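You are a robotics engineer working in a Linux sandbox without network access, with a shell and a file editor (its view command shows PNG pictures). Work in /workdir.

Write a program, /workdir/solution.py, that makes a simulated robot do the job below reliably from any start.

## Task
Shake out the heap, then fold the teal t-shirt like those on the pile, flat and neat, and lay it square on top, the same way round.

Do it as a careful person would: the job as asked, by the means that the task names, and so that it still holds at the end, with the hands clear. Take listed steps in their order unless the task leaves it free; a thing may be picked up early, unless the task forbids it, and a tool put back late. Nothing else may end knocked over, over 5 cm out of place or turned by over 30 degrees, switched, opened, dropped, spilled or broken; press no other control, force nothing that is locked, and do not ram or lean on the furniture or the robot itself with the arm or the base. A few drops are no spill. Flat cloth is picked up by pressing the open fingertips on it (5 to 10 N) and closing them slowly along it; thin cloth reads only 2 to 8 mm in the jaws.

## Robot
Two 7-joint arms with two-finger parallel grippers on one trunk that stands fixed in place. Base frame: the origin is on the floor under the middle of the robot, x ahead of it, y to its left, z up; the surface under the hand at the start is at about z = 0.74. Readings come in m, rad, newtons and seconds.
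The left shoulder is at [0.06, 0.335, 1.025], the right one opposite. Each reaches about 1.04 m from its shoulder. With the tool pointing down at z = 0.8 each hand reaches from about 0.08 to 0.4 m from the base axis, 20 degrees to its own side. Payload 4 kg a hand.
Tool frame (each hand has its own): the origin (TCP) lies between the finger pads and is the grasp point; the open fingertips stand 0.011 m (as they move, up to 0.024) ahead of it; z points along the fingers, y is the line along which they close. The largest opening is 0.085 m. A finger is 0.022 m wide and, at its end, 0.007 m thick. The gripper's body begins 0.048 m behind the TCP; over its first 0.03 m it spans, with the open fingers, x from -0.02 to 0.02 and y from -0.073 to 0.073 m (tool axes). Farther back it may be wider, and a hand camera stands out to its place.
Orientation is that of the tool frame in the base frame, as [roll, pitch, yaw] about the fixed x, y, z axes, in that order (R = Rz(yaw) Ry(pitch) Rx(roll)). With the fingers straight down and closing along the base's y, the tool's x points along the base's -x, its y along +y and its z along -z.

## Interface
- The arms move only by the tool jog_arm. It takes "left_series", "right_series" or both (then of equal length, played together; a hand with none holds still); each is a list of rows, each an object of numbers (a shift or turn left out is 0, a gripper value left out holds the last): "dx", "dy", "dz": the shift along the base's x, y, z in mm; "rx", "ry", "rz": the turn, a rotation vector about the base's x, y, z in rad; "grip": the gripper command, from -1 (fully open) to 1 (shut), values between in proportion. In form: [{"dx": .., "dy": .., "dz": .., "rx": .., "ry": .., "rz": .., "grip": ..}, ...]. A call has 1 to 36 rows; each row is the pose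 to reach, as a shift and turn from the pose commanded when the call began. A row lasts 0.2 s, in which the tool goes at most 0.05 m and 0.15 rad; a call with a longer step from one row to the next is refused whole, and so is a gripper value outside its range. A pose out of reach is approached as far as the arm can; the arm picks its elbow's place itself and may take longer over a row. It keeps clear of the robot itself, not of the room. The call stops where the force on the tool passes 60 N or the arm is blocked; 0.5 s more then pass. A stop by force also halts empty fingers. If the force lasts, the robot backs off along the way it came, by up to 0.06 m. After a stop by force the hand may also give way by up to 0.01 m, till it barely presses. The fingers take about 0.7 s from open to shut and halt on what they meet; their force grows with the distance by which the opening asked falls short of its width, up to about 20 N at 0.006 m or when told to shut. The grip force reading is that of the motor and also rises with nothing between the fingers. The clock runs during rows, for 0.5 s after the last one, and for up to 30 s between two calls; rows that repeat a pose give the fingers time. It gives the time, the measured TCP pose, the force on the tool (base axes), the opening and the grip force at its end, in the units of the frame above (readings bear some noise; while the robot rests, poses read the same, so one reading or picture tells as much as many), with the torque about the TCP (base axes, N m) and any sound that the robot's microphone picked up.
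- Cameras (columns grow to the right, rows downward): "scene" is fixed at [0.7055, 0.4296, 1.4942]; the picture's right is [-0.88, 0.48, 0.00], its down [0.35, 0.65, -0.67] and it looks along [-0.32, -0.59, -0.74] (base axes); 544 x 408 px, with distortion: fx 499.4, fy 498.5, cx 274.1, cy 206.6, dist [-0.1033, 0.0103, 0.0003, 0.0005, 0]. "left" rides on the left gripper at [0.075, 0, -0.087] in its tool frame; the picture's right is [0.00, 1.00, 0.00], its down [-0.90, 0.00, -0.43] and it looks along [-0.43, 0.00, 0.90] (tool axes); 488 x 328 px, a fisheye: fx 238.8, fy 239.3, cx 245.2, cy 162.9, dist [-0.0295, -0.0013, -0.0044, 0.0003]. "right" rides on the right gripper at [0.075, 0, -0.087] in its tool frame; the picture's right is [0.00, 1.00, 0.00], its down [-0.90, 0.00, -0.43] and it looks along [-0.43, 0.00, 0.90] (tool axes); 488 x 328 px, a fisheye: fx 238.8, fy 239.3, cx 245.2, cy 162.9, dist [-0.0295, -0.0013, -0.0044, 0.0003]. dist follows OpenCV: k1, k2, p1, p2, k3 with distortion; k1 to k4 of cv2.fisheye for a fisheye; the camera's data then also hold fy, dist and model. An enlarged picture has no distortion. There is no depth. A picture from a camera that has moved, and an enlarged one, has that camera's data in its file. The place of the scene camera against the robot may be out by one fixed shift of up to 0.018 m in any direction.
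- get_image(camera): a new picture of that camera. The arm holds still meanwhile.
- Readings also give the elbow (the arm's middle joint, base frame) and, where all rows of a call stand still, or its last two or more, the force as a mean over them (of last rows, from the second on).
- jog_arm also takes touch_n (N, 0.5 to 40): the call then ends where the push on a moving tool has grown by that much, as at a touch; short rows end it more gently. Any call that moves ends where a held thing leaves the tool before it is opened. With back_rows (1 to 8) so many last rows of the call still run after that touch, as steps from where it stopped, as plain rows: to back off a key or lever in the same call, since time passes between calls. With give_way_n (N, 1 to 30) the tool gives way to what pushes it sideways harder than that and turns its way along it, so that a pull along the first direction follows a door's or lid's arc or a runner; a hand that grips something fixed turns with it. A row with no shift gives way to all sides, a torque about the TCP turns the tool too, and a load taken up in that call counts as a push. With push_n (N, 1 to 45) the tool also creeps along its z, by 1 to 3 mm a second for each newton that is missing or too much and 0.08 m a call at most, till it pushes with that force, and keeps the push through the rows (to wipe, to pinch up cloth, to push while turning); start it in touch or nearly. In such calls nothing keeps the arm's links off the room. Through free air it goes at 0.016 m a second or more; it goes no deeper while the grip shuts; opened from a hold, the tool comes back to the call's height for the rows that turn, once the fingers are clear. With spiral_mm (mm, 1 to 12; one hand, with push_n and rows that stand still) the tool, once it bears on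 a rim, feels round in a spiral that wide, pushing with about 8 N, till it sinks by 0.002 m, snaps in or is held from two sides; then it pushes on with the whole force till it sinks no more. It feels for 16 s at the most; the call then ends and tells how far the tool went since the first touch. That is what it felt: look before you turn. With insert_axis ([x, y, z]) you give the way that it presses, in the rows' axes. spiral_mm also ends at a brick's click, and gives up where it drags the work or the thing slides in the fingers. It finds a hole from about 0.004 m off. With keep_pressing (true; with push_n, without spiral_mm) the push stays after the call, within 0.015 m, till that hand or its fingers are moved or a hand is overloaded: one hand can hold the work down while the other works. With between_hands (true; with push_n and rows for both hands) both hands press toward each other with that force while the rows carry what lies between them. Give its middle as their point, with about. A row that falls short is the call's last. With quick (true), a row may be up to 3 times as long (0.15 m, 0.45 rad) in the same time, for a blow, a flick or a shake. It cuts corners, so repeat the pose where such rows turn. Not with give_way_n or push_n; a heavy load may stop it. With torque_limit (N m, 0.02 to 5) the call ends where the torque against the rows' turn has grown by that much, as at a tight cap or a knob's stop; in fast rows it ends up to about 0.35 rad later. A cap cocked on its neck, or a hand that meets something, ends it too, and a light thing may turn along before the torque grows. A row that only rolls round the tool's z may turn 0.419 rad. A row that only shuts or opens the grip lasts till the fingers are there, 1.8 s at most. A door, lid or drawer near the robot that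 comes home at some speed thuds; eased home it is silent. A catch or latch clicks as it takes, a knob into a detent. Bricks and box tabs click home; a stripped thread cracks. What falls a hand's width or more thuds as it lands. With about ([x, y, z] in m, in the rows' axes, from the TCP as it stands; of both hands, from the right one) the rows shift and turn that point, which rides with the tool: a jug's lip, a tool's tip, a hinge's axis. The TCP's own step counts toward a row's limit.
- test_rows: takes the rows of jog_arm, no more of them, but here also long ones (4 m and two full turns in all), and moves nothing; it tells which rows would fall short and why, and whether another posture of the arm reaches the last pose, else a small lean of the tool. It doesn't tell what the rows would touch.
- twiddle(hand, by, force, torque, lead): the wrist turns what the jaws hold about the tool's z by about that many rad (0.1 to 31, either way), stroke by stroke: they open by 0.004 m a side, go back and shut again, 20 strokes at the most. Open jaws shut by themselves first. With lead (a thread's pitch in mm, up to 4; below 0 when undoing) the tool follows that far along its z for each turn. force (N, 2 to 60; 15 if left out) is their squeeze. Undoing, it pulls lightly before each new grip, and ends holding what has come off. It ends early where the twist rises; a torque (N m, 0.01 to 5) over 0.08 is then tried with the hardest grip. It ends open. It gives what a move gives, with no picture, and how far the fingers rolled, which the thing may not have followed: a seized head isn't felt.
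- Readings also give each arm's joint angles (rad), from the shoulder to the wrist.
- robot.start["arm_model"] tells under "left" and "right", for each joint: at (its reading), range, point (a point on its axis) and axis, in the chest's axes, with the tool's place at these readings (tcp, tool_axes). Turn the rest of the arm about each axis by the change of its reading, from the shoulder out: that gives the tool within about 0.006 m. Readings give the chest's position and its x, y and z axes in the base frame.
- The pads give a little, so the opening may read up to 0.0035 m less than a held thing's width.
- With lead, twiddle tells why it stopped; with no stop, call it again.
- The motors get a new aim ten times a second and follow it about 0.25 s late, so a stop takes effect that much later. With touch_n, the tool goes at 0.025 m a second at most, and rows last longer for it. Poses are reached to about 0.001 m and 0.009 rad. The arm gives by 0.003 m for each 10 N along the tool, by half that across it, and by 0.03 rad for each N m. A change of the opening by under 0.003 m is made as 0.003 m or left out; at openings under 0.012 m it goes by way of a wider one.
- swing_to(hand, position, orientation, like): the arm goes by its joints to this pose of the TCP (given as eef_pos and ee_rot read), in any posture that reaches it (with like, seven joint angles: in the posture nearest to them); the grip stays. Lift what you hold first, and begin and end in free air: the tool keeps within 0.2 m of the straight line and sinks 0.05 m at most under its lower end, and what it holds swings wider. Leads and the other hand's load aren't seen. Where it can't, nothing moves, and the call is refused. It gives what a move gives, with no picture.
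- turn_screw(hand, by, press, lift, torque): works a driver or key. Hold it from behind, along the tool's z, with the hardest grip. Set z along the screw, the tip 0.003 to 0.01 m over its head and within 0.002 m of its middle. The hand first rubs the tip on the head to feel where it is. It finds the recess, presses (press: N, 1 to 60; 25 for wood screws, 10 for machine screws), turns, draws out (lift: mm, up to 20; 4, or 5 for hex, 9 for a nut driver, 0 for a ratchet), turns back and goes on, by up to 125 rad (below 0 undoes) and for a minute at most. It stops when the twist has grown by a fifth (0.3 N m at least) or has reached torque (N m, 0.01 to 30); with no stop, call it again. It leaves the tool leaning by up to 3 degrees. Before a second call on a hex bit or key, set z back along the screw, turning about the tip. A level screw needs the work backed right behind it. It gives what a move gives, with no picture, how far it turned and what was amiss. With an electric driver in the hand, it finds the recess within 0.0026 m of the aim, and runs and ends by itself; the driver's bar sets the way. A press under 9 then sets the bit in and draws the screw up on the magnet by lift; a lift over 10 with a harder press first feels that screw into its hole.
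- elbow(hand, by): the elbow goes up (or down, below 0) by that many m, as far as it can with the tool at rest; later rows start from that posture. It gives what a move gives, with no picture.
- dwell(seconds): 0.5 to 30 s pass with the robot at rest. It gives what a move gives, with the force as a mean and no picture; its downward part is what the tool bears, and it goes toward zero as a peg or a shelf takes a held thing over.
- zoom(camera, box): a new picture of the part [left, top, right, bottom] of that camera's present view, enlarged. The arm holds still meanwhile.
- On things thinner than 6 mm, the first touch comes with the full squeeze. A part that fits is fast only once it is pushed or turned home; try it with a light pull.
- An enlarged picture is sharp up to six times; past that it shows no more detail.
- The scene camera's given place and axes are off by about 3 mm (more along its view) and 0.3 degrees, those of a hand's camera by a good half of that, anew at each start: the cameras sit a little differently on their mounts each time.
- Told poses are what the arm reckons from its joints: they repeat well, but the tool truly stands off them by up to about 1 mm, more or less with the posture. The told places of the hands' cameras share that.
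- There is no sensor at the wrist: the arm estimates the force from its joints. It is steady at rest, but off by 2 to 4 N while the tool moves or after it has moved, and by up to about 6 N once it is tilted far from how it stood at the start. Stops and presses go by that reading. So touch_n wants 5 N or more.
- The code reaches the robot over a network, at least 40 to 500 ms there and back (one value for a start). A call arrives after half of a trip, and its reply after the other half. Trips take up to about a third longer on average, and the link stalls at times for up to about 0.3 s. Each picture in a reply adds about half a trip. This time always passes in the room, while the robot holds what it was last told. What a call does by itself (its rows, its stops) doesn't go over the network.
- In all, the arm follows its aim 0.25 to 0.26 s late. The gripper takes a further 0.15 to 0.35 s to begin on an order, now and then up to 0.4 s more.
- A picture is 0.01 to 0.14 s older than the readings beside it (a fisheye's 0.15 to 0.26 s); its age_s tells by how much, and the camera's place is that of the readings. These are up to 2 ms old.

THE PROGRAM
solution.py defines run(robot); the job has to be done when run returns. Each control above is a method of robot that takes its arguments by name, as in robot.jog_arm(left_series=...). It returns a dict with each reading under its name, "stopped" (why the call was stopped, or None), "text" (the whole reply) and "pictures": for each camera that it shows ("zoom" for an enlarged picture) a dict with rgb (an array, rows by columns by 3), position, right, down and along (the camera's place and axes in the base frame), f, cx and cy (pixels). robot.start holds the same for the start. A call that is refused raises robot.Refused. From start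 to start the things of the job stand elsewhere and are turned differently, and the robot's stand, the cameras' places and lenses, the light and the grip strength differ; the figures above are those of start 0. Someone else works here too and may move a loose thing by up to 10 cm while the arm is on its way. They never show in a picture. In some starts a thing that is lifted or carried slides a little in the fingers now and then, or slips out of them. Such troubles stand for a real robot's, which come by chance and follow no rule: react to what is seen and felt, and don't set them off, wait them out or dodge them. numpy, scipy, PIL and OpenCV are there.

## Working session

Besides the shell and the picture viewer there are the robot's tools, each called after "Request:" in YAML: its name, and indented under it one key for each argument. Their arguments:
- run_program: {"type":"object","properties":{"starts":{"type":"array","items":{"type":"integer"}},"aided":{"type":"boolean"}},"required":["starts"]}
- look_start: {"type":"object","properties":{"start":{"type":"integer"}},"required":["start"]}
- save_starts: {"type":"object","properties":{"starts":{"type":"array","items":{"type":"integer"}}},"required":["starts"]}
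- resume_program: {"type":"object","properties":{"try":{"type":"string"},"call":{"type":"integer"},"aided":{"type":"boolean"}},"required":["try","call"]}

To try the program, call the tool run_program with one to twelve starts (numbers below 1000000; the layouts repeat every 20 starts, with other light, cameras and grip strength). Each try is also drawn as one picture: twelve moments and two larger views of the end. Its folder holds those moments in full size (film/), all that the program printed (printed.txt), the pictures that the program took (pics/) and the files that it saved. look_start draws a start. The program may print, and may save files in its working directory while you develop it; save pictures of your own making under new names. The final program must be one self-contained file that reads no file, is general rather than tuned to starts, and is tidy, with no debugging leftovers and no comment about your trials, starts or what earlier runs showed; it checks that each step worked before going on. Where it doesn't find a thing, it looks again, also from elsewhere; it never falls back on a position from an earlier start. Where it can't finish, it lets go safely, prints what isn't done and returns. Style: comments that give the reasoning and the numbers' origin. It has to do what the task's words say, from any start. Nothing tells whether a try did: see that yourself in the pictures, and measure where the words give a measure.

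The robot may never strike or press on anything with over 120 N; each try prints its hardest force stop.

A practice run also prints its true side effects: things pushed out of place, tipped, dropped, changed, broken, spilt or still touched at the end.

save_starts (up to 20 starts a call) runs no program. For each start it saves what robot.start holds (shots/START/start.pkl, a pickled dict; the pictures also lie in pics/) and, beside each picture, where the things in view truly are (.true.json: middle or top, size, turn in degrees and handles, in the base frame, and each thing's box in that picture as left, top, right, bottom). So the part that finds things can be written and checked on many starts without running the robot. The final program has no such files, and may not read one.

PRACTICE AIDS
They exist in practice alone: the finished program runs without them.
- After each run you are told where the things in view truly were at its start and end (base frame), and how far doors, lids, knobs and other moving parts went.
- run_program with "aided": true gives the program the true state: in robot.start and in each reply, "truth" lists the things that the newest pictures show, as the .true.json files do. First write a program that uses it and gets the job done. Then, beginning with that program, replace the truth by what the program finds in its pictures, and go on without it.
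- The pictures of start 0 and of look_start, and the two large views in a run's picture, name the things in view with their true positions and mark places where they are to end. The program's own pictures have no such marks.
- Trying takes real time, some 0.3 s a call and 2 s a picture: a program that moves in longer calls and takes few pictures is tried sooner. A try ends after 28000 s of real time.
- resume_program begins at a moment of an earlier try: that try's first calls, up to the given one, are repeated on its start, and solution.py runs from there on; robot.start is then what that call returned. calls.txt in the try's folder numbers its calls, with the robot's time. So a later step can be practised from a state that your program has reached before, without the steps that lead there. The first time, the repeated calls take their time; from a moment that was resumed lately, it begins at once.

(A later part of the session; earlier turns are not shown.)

```bash
cd /workdir && ls -la . dev runs && cat dev/base.py
```

```text
.:
total 52
drwxr-xr-x  7 agent agent  4096 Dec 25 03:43 .
drwxr-xr-x 22 root  root   4096 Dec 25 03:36 ..
drwxr-xr-x  2 agent agent  4096 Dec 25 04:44 dev
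-rw-r--r--  1 agent agent  1699 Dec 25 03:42 geo.py
drwxr-xr-x  2 agent agent  4096 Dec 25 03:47 pics
drwxr-xr-x  9 agent agent  4096 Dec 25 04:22 runs
drwxr-xr-x 22 agent agent  4096 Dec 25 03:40 shots
-rw-r--r--  1 agent agent 17037 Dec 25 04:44 solution.py
drwxr-xr-x  3 agent agent  4096 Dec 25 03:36 start0

dev:
total 64
drwxr-xr-x 2 agent agent 4096 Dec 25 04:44 .
drwxr-xr-x 7 agent agent 4096 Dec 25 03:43 ..
-rw-r--r-- 1 agent agent 7460 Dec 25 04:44 base.py
-rw-r--r-- 1 agent agent  613 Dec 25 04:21 chk.py
-rw-r--r-- 1 agent agent  570 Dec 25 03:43 e1.py
-rw-r--r-- 1 agent agent 2151 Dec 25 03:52 e2.py
-rw-r--r-- 1 agent agent 1434 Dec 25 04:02 e3.py
-rw-r--r-- 1 agent agent 1482 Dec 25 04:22 e4.py
-rw-r--r-- 1 agent agent 5552 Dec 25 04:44 e5.py
-rw-r--r-- 1 agent agent 1749 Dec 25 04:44 fake.py
-rw-r--r-- 1 agent agent 1334 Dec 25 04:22 kin.py
-rw-r--r-- 1 agent agent 4025 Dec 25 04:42 see.py
-rw-r--r-- 1 agent agent  774 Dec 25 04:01 sheet.py
-rw-r--r-- 1 agent agent 1114 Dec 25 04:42 t1.py

runs:
total 36
drwxr-xr-x 9 agent agent 4096 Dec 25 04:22 .
drwxr-xr-x 7 agent agent 4096 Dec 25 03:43 ..
drwxr-xr-x 3 agent agent 4096 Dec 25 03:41 002_start1
drwxr-xr-x 4 agent agent 4096 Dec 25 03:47 003_start0
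drwxr-xr-x 4 agent agent 4096 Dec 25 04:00 004_start0
drwxr-xr-x 4 agent agent 4096 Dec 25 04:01 004_start1
drwxr-xr-x 4 agent agent 4096 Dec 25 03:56 004_start2
drwxr-xr-x 4 agent agent 4096 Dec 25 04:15 005_start0
drwxr-xr-x 4 agent agent 4096 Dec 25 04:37 006_start0
import numpy as np, cv2, time, json
from scipy.spatial.transform import Rotation as Rot
HANDS=L,R='left','right'
SIDE={L:1,R:-1}; OTHER={L:R,R:L}
SHOULDER={h:np.array([.06,.335*SIDE[h],1.025]) for h in HANDS}
TZ=0.739; TIP=.023; HAND=.3095+TIP
rad=np.radians
def unit(a): return np.array([np.cos(a),np.sin(a)])
def tool(head,tilt):
    return Rot.from_euler('yz',[-rad(tilt),rad(head)])*Rot.from_matrix(np.diag([1.,-1,-1]))
def radial(h,P): return np.degrees(np.arctan2(P[1]-SHOULDER[h][1],P[0]-SHOULDER[h][0]))
def lean(h,P,head,tilt,far=.705):
    ts=np.arange(-50,125,.5); t=rad(ts)
    Z=np.c_[np.outer(np.sin(t),unit(rad(head))),-np.cos(t)]
    W=np.asarray(P)-HAND*Z-SHOULDER[h]; d=np.linalg.norm(W,axis=1)
    bend=np.arccos((W*Z).sum(1)/d)-np.arccos(np.clip((d*d+.314**2-.421**2)/(2*d*.314),-1,1))
    return ts[np.argmin(abs(ts-tilt)+1e4*(np.maximum(d-far,0)+np.maximum(.28-d,0)+.2*np.maximum(bend-1.88,0)))]
def at(xy,z,head=None,tilt=None,w=None):
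    return dict(P=np.array([xy[0],xy[1],z],float),head=head,tilt=tilt,w=w)
def gw(w): return float(np.clip(1-2*w/.085,-1,1))
def project(cam,P):
    P=np.asarray(P,float); d=P-np.asarray(cam['position'])
    x=d@np.asarray(cam['right']); y=d@np.asarray(cam['down']); z=d@np.asarray(cam['along'])
    k=cam.get('dist'); m=cam.get('model')
    if m=='fisheye':
        r=np.hypot(x,y)+1e-12; t=np.arctan2(r,z); t2=t*t
        s=t*(1+t2*(k[0]+t2*(k[1]+t2*(k[2]+t2*k[3]))))/r
        u,v=x*s,y*s; ok=t<1.25
    else:
        zz=np.maximum(z,1e-6); u,v=x/zz,y/zz; ok=(z>0)&(u*u+v*v<1.5)
        if k is not None:
            r2=u*u+v*v; g=1+r2*(k[0]+r2*(k[1]+r2*k[4]))
            u,v=u*g+2*k[2]*u*v+k[3]*(r2+2*u*u), v*g+k[2]*(r2+2*v*v)+2*k[3]*u*v
    U=cam['f']*u+cam['cx']; V=cam.get('fy',cam['f'])*v+cam['cy']
    return np.stack([np.where(ok,U,-1e3),np.where(ok,V,-1e3)],-1)
def sample(cam,P):
    uv=project(cam,P).astype(np.float32)
    return cv2.remap(cam['rgb'],uv[...,0],uv[...,1],cv2.INTER_LINEAR)
RES=.002
GX,GY=np.meshgrid(np.arange(1.1,.1,-RES),np.arange(.3,-1.,-RES),indexing='ij')
def ortho(cam,z): return sample(cam,np.stack([GX,GY,np.full_like(GX,z)],-1))
def teal(im):
    f=cv2.GaussianBlur(im,(0,0),1).astype(np.float32)
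    m=(np.minimum(f[...,1],f[...,2])-f[...,0])/(f.sum(-1)+15)>.07
    return cv2.morphologyEx(m.astype(np.uint8),cv2.MORPH_OPEN,np.ones((3,3),np.uint8))>0
class Rig:
    def __init__(s,robot):
        s.r=robot; s.last=robot.start; s.n=0; s.t0=time.time(); s.truth=robot.start.get('truth')
        for t in s.truth or []:
            if 'neck' in t: s.tee=t
    def tcp(s,h): return np.array(s.last[h+'_eef_pos'])
    def rot(s,h): return Rot.from_euler('xyz',s.last[h+'_ee_rot'])
    def pos(s,h): return s.tcp(h)+TIP*s.rot(h).as_matrix()[:,2]
    def width(s,h): return s.last[h+'_width']
    def state(s,h):
        M=s.rot(h).as_matrix(); head=np.degrees(np.arctan2(M[0,1],-M[1,1])); r=radial(h,s.pos(h))+20*SIDE[h]*-1
        head=r+(head-r+180)%360-180
        return np.r_[s.pos(h),head,np.degrees(np.arctan2(M[:2,2]@unit(rad(head)),-M[2,2]))]
    def note(s,res,tag=''):
        if 'left_eef_pos' in res: s.last=res
        s.n+=1
        if not tag.startswith('pic'):
            f=lambda v:str(np.round(v).astype(int).tolist()).replace(' ','')
            print(s.n,tag,'t=%.0f/%.0f'%(s.last['clock'],time.time()-s.t0),(res.get('stopped') or '').replace('stopped in ','').replace('the force on the tool changed by as much','touch')[:36],*['%s%s w%.1f F%s'%(h[0],f(s.state(h)*[1e3,1e3,1e3,1,1]),s.last[h+'_width']*1000,f(s.last[h+'_contact_force'])) for h in HANDS],flush=True)
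            extra=[l.replace('out of reach, approached as far as the arm can','SHORT')[:150] for l in res['text'].split('\n') if l and not l.startswith(('clock','left_','right_','chest','truth','left joints','right joints','stopped in'))]
            if extra: print('    ',extra)
        return res
    def play(s,paths,tag='',**kw):
        n=len(next(iter(paths.values())))
        for a in range(0,n,36):
            args={}
            for h,p in paths.items():
                p0,R0=s.tcp(h),s.rot(h); rows=[]
                for v,w in p[a:a+36]:
                    Q=tool(v[3],v[4]); d=(v[:3]-TIP*Q.as_matrix()[:,2]-p0)*1000; r=(Q*R0.inv()).as_rotvec()
                    row=dict(zip(('dx','dy','dz','rx','ry','rz'),map(float,[*d,*r])))
                    if w is not None: row['grip']=gw(w)
                    rows.append(row)
                args[h+'_series']=rows
            res=s.note(s.r.jog_arm(**args,**kw),tag+'(%d)'%len(rows))
            if res['stopped']: break
        return res
    def plan(s,legs,step,turn):
        cur={h:s.state(h) for l in legs for h in l if h in HANDS}; out={h:[] for h in cur}
        u=np.linspace(0,1,41)
        for l in legs:
            dense={}; cost=np.zeros(len(u)-1)
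            for h in cur:
                t=l.get(h,{}); a=cur[h]; b=a.copy()
                if t.get('P') is not None: b[:3]=t['P']
                if t.get('head') is not None: b[3]=t['head']
                b[4]=lean(h,b[:3],b[3],b[4] if t.get('tilt') is None else t['tilt']) if 'P' in t else b[4]
                V=a+u[:,None]*(b-a)
                if 'P' in t:
                    V[1:-1,4]=[lean(h,v[:3],v[3],v[4],.715) for v in V[1:-1]]
                dense[h]=V; D=np.diff(V,axis=0); ang=rad(np.hypot(D[:,3],D[:,4]))
                cost=np.maximum(cost,np.maximum((np.linalg.norm(D[:,:3],axis=1)+TIP*ang)/l.get('step',step),ang/turn)); cur[h]=b
            c=np.r_[0,np.cumsum(cost+1e-6)]; n=max(l.get('n',1),int(np.ceil(c[-1]-1e-3)))
            for h in cur:
                out[h]+=[(np.array([np.interp(c[-1]*i/n,c,x) for x in dense[h].T]),l.get(h,{}).get('w')) for i in range(1,n+1)]
        return out
    def go(s,*legs,step=0.045,turn=0.135,tag='go',**kw):
        return s.play(s.plan(legs,step,turn),tag,**kw)
    def fast(s,*legs,step=.09,turn=.28,tag='fast'):
        return s.go(*legs,step=step,turn=turn,tag=tag,quick=True)
    def pic(s,c):
        res=s.note(s.r.get_image(camera=c),'pic '+c)
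        for t in res.get('truth',[]):
            if 'neck' in t:
                json.dump(t,open('truth%03d.json'%s.n,'w')); np.savez('pic%03d.npz'%s.n,**res['pictures'][c])
                if t['own_corners']!=getattr(s,'tee',{}).get('own_corners'): print(s.n,c,'TRUE',str(np.round(np.array(t['own_corners']+[t['neck']])*1000).astype(int).tolist()).replace(' ',''),t['lies_open'],t['top_z'])
                s.tee=t
        return res['pictures'][c]
    def pinch(s,spots,w=.045,z=TZ,via=(),sink=0.):
        """spots: hand -> (xy, head, tilt)"""
        low={}
        for h,(xy,head,tilt) in spots.items():
            t=lean(h,[xy[0],xy[1],z+.01],head,tilt); low[h]=(xy,z+.011*abs(np.sin(rad(t)))-sink,head,t)
        lv=lambda dz,w=None,**kw:dict({h:at(xy,zz+dz,head,t,w) for h,(xy,zz,head,t) in low.items()},**kw)
        s.fast(*via,lv(.09,w),lv(.02,step=.04),lv(.006),lv(.001),lv(0),*[lv(dz,w*k) for dz,k in((.0005,.75),(.001,.5),(.0015,.25),(.002,0))],lv(.0025,n=2),tag='pinch')
    def unpinch(s,hands=HANDS,w=.045):
        return [{h:dict(w=w*k) for h in hands} for k in(.33,.66,1)]
    def up(s,dz,hands=HANDS,**kw): return {h:at(s.pos(h),s.pos(h)[2]+dz,**kw) for h in hands}
    def opened(s,hands=HANDS,w=.04): return dict({h:dict(w=w) for h in hands},n=4)
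def pair(x,z,d,y=-.08,tilt=45,inw=20,turn=0):
    return {h:at(np.array([x,y])+SIDE[h]*d/2*unit(rad(90+turn)),z,-inw*SIDE[h]+turn*.4,tilt) for h in HANDS}
```

```bash
cd /workdir && cat dev/see.py && cat dev/e5.py
```

```text
from scipy import ndimage as ndi
def to_px(P):
    P=np.asarray(P); return np.stack([(GY[0,0]-P[...,1])/RES,(GX[0,0]-P[...,0])/RES],-1)
def to_xy(p):
    p=np.asarray(p,float); return np.stack([GX[0,0]-p[...,1]*RES,GY[0,0]-p[...,0]*RES],-1)
def fill(P):
    m=np.zeros(GX.shape,np.uint8); cv2.fillPoly(m,[np.round(to_px(P)*8).astype(np.int32)],1,shift=3); return m>0
def across(d): return np.array([-d[1],d[0]])
def norm(v): return v/np.linalg.norm(v)
def tealness(im):
    f=cv2.GaussianBlur(im.astype(np.float32),(0,0),.8)
    return (np.minimum(f[...,1],f[...,2])-f[...,0])/(f.sum(-1)+15)
def blobs(m,least):
    lab,n=ndi.label(m); size=np.bincount(lab.ravel())[1:]*RES**2
    return [lab==i+1 for i in np.argsort(-size) if size[i]>=least]
def points(m): return np.c_[GX[m],GY[m]]
def find_prints(im):
    """(drop centre, direction to the collar) of each whole print"""
    t=tealness(im)>.07; f=im.astype(np.float32); out=[]
    holes=blobs(ndi.binary_fill_holes(t)&~t,.001)
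    yellow=lambda m:np.median((f[m][:,1]-f[m][:,2])/(f[m][:,1]+10))>.22
    for d in [m for m in holes if yellow(m)]:
        for b in [m for m in holes if not yellow(m)]:
            pd,pb=points(d),points(b); v=pd.mean(0)-pb.mean(0)
            if .04<np.linalg.norm(v)<.1:
                up=np.linalg.eigh(np.cov(pb.T))[1][:,0]; out.append((pd.mean(0),up*np.sign(up@v)))
    return out
class Pile:
    def __init__(s,drop,up):
        s.drop,s.up=drop,up; s.mid=drop+up*.055
    def corners(s,margin=0.):
        return np.array([s.mid+a*(.172+margin)*s.up+b*(.136+margin)*across(s.up) for a,b in((1,1),(1,-1),(-1,-1),(-1,1))])
    def shade(s,cam,z):
        C=s.corners(.022); c=cam['position']; k=(c[2]-z)/(c[2]-TZ-.042)
        return fill(cv2.convexHull(np.r_[C,c[:2]+(C-c[:2])*k].astype(np.float32))[:,0])
def cloth_mask(cams,pile,z=TZ+.004,hull=False):
    score=[];seen=[]
    for c in cams:
        im=ortho(c,z); t=tealness(im); grey=im.astype(np.float32).sum(-1)
        dark=(grey<.3*np.median(grey[grey>0]))&(t<.04)
        dark=ndi.binary_dilation(ndi.binary_opening(dark,iterations=3),iterations=5)
        seen.append(~dark&~pile.shade(c,z))
        level=np.median(t[t>.07]) if (t>.07).any() else .2
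        ground=np.median(t[(t<.04)&(t>-.08)&~dark])
        score.append(np.clip((t-ground)/(level-ground),0,1))
    score,seen=np.array(score),np.array(seen)
    v=np.where(seen,score,1).min(0)*seen.any(0) if hull else (score*seen).sum(0)/np.maximum(seen.sum(0),1)
    b=blobs(ndi.binary_opening(v>.38),.003)
    return ndi.binary_fill_holes(b[0]) if b else None
STEP=.003
def outline(m):
    """counter-clockwise, a point every STEP"""
    c=to_xy(max(cv2.findContours(m.astype(np.uint8),cv2.RETR_EXTERNAL,cv2.CHAIN_APPROX_NONE)[0],key=len)[:,0])
    c=ndi.gaussian_filter1d(c,1.2,axis=0,mode='wrap')
    if np.sum(c[:,0]*np.roll(c[:,1],-1)-c[:,1]*np.roll(c[:,0],-1))<0: c=c[::-1]
    return resample(np.r_[c,c[:1]])
def resample(c):
    s=np.r_[0,np.cumsum(np.linalg.norm(np.diff(c,axis=0),axis=1))]; u=np.arange(0,s[-1],STEP)
    return np.c_[np.interp(u,s,c[:,0]),np.interp(u,s,c[:,1])]
# (toward the collar, sideways) from the line through the collar's points
NECK=np.array([[-.016,0],[-.0145,.022],[-.009,.048],[0,.070],[-.017,.083],[-.045,.205],[-.16,.36]])
def collar_scores(c):
    half=resample(NECK); half=half[:,0]+1j*half[:,1]; z=c[:,0]+1j*c[:,1]; n=len(z)
    def match(a,b):
        k=np.arange(-a,b+1); T=np.where(k<0,np.conj(half[abs(k)]),half[abs(k)]); best=None
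        for sc in (.9,.95,1.,1.05):
            W=z[(np.arange(n)[:,None]+np.round(k*sc).astype(int))%n]; Wm=W.mean(1); T0=(T-T.mean())*sc
            r=((W-Wm[:,None])*np.conj(T0)).sum(1); r/=abs(r)
            e=np.sqrt((abs(W-Wm[:,None]-r[:,None]*T0)**2).mean(1)); o=Wm-r*T.mean()*sc
            if best is None: best=[e,r,o]
            else:
                w=e<best[0]; best=[np.where(w,x,y) for x,y in zip((e,r,o),best)]
        return best
    e,r,o=match(36,36); side=np.minimum(match(8,70)[0],match(70,8)[0])
    return e,side,r,o
def span(g): return np.linalg.norm(g.pos(L)-g.pos(R))
def stretch(g,f=6,most=.16):
    d=(g.pos(L)-g.pos(R))/span(g)
    g.go({h:dict(P=g.pos(h)+d*most*SIDE[h]) for h in HANDS},step=.005,touch_n=f,tag='stretch')
    print('span %.3f'%span(g)); return span(g)
VIEW={L:at([.36,.14],1.35,0,27,.085),R:at([.36,-.18],1.35,0,27,.085)}
PARK={h:at([.4,.42*SIDE[h]-.05],1.2,-20*SIDE[h],30,.085) for h in HANDS}
def deg(d): return np.degrees(np.arctan2(d[1],d[0]))
def heading(h,xy,d):
    r=radial(h,xy); off=(deg(d)-r+90)%180-90
    far=np.linalg.norm(xy-SHOULDER[h][:2]); lim=np.interp(far,[.33,.4,.68,.76,.9],[20,90,90,40,15])
    return r+np.clip(off,-lim,lim)
def corner(m,p,depth=.02):
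    P=points(m); d=norm(P[np.linalg.norm(P-p,axis=1)<.045].mean(0)-p); return p+d*depth,d
def spot(h,m,p,depth=.02):
    q,d=corner(m,p,depth); return q,heading(h,q,d),0
class Job:
    def __init__(s,g): s.g=g
    def look(s,*via,hull=False,first=False):
        g=s.g; g.fast(*via,VIEW,tag='view'); s.cams=[g.pic(h) for h in HANDS]
        if first: s.pile=Pile(*min(find_prints(ortho(s.cams[1],TZ+.04)),key=lambda p:p[0][1]))
        else:
            g.r.zoom(camera='right',box=[120,10,370,260])
        m=cloth_mask(s.cams,s.pile,hull=hull); im=ortho(s.cams[1],TZ+.004)
        cv2.polylines(im,[to_px(outline(m)).round().astype(np.int32)],True,(255,0,0)); s.im=im; s.mark([])
        return m
    def mark(s,ps):
        for p in ps: cv2.circle(s.im,tuple(to_px(p).astype(int).tolist()),5,(255,255,0),2)
        cv2.imwrite('look%03d.png'%s.g.n,s.im[...,::-1])
    def streak(s,h,via,shake):
        g=s.g; o=OTHER[h]; far,near={R:([.76,-.02],[.33,-.24]),L:([.72,-.15],[.3,.08])}[h]; far=np.array(far); hd=radial(h,far)
        g.fast(*via,{h:at(far-[.08,0],1.2,hd,45),o:PARK[o]},{h:at(far,1.53,hd,85)},*[{h:at(far-[dx,0],1.53+dz),'step':.14} for dx,dz in[(.1,-.05),(0,.03),(.1,-.05),(0,.0)][:4*shake]],dict(n=2),
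            {h:at(near,.93,radial(h,near),10),'step':.075},{o:VIEW[o]},tag='streak')
        cam=g.pic(o); m=cloth_mask([cam],s.pile); s.im=ortho(cam,TZ+.004)
        c=outline(m); u=norm(far-near); c=c[(c[:,1]<.18)]; k=np.argmax(np.linalg.norm(c-near,axis=1)*((c-near)@u>0)); d=np.linalg.norm(c[k]-near); print('streak %.2f'%d)
        sp=spot(o,m,c[k]); s.mark([sp[0]]); g.pinch({o:sp}); return d
    def open_up(s,m):
        g=s.g; c=outline(m); k=np.argmax(np.linalg.norm(c-points(m).mean(0),axis=1)); h=R
        sp=spot(h,m,c[k],.025); s.mark([sp[0]]); g.pinch({h:sp},via=[{h:at(sp[0],1.0,sp[1],0,.045)}]); via=[g.up(.12,[h])]
        for i in range(3):
            d=s.streak(h,via,i==0)
            if d>.4 or i==2: return
            via=[g.opened([h],.06),g.up(.15)]; h=OTHER[h]
    def lay(s,exact=None,y=-.08):
        g=s.g; d=min(span(g),exact or .45)
        g.fast(g.up(.1),pair(.62,1.15,d,y,tilt=35),pair(.72,1.44,d,y,tilt=70),tag='lift')
        d=stretch(g)-.012
        legs=[dict(pair(.72+dx,1.44+dz,d,y,tilt=70),step=.14) for dx,dz in [(-.08,.03),(.04,-.03),(-.08,.03),(.04,0)]]
        legs+=[pair(.92,1.42,d,y,tilt=85),dict(n=2),dict(pair(.36,.84,d,y,tilt=10),step=.065)]
        legs+=[dict(pair(.265,TZ+.012,min(d,.46),y,tilt=-15,inw=20),step=.04)]
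        g.fast(*legs,*g.unpinch(),tag='lay')
        s.ends=[g.pos(h)[:2] for h in HANDS]
    def truth(s): return np.array(s.g.tee['own_corners']+[s.g.tee['neck']])
    def unfold(s):
        g=s.g; m=s.look(hull=True,first=True); s.open_up(m); s.lay(); shoulders=0
        for i in range(4):
            m=s.look(g.up(.1)); c=outline(m); T=s.truth(); n=len(c)
            if g.tee['lies_open']>.8 and shoulders: return True
            if i==3 or time.time()-g.t0>1500: return False
            k=np.argmin(np.linalg.norm(c-T[4,:2],axis=1))
            if np.linalg.norm(c[k]-T[4,:2])<.03 and T[4,2]<.76 and np.linalg.norm(c[(k+25)%n]-c[k-25])>.11:
                ps=[c[(k+62)%n],c[k-62]]; shoulders=1; print('SHOULDERS')
            else:
                shoulders=0; a,b=[c[np.argmin(np.linalg.norm(c-e-[-.02,.03*SIDE[h]],axis=1))] for e,h in zip(s.ends,HANDS)]; print('GENERIC')
                cc=c[c[:,0]>max(a[0],b[0])+.17] if (c[:,0]>max(a[0],b[0])+.17).any() else c
                ps=max([(e,cc[np.argmax(np.linalg.norm(cc-e,axis=1))]) for e in(a,b)],key=lambda p:np.linalg.norm(p[0]-p[1]))
            ps=sorted(ps,key=lambda p:-p[1]); sp={h:spot(h,m,p,.018) for h,p in zip(HANDS,ps)}; s.mark([v[0] for v in sp.values()])
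            g.pinch(sp); s.lay(.3 if shoulders else None,y=-.06)
    def side_fold(s,side,T0):
        g=s.g; T=s.truth()[:,:2]; o=T0[:2,:2].mean(0); ax=norm(o-T0[4,:2]); out=across(ax)*SIDE[side]; near=OTHER[side]
        hem=max(T[:2],key=lambda p:p@out)-ax*.025-out*.018; cuff=max(T[2:4],key=lambda p:p@out)-out*.022+ax*.008
        if cuff[1]>.17: cuff=cuff+np.array([-.7,-1])*(cuff[1]-.17)
        sp={side:(hem,radial(side,hem)*.7,25),near:(cuff,80*SIDE[side],35)}
        s.mark([hem,cuff]); g.pinch(sp,w=.04,via=[{side:at([.62,hem[1]+.05*SIDE[side]],1.15,None,40),near:at([.42,-.08-.1*SIDE[side]],.95,50*SIDE[side],35)}])
        r={h:(sp[h][0]-o)@out-.135 for h in HANDS}
        legs=[{h:at(sp[h][0]-out*r[h]*u,TZ+.018+r[h]*v) for h in HANDS} for u,v in[(.05,.15),(.5,.6),(1,.8),(1.5,.55),(1.95,0)]]
        g.go(*legs,*g.unpinch(w=.03),step=.035,tag='fold'); g.pic('scene')
        return s.look(g.up(.08),{side:at([.62,hem[1]+.05*SIDE[side]],1.15,None,40),near:at([.42,-.08-.1*SIDE[side]],.95,50*SIDE[side],35)})
def run(robot):
    j=Job(Rig(robot))
    if j.unfold():
        T=j.truth(); j.side_fold(R,T); j.side_fold(L,T)
```

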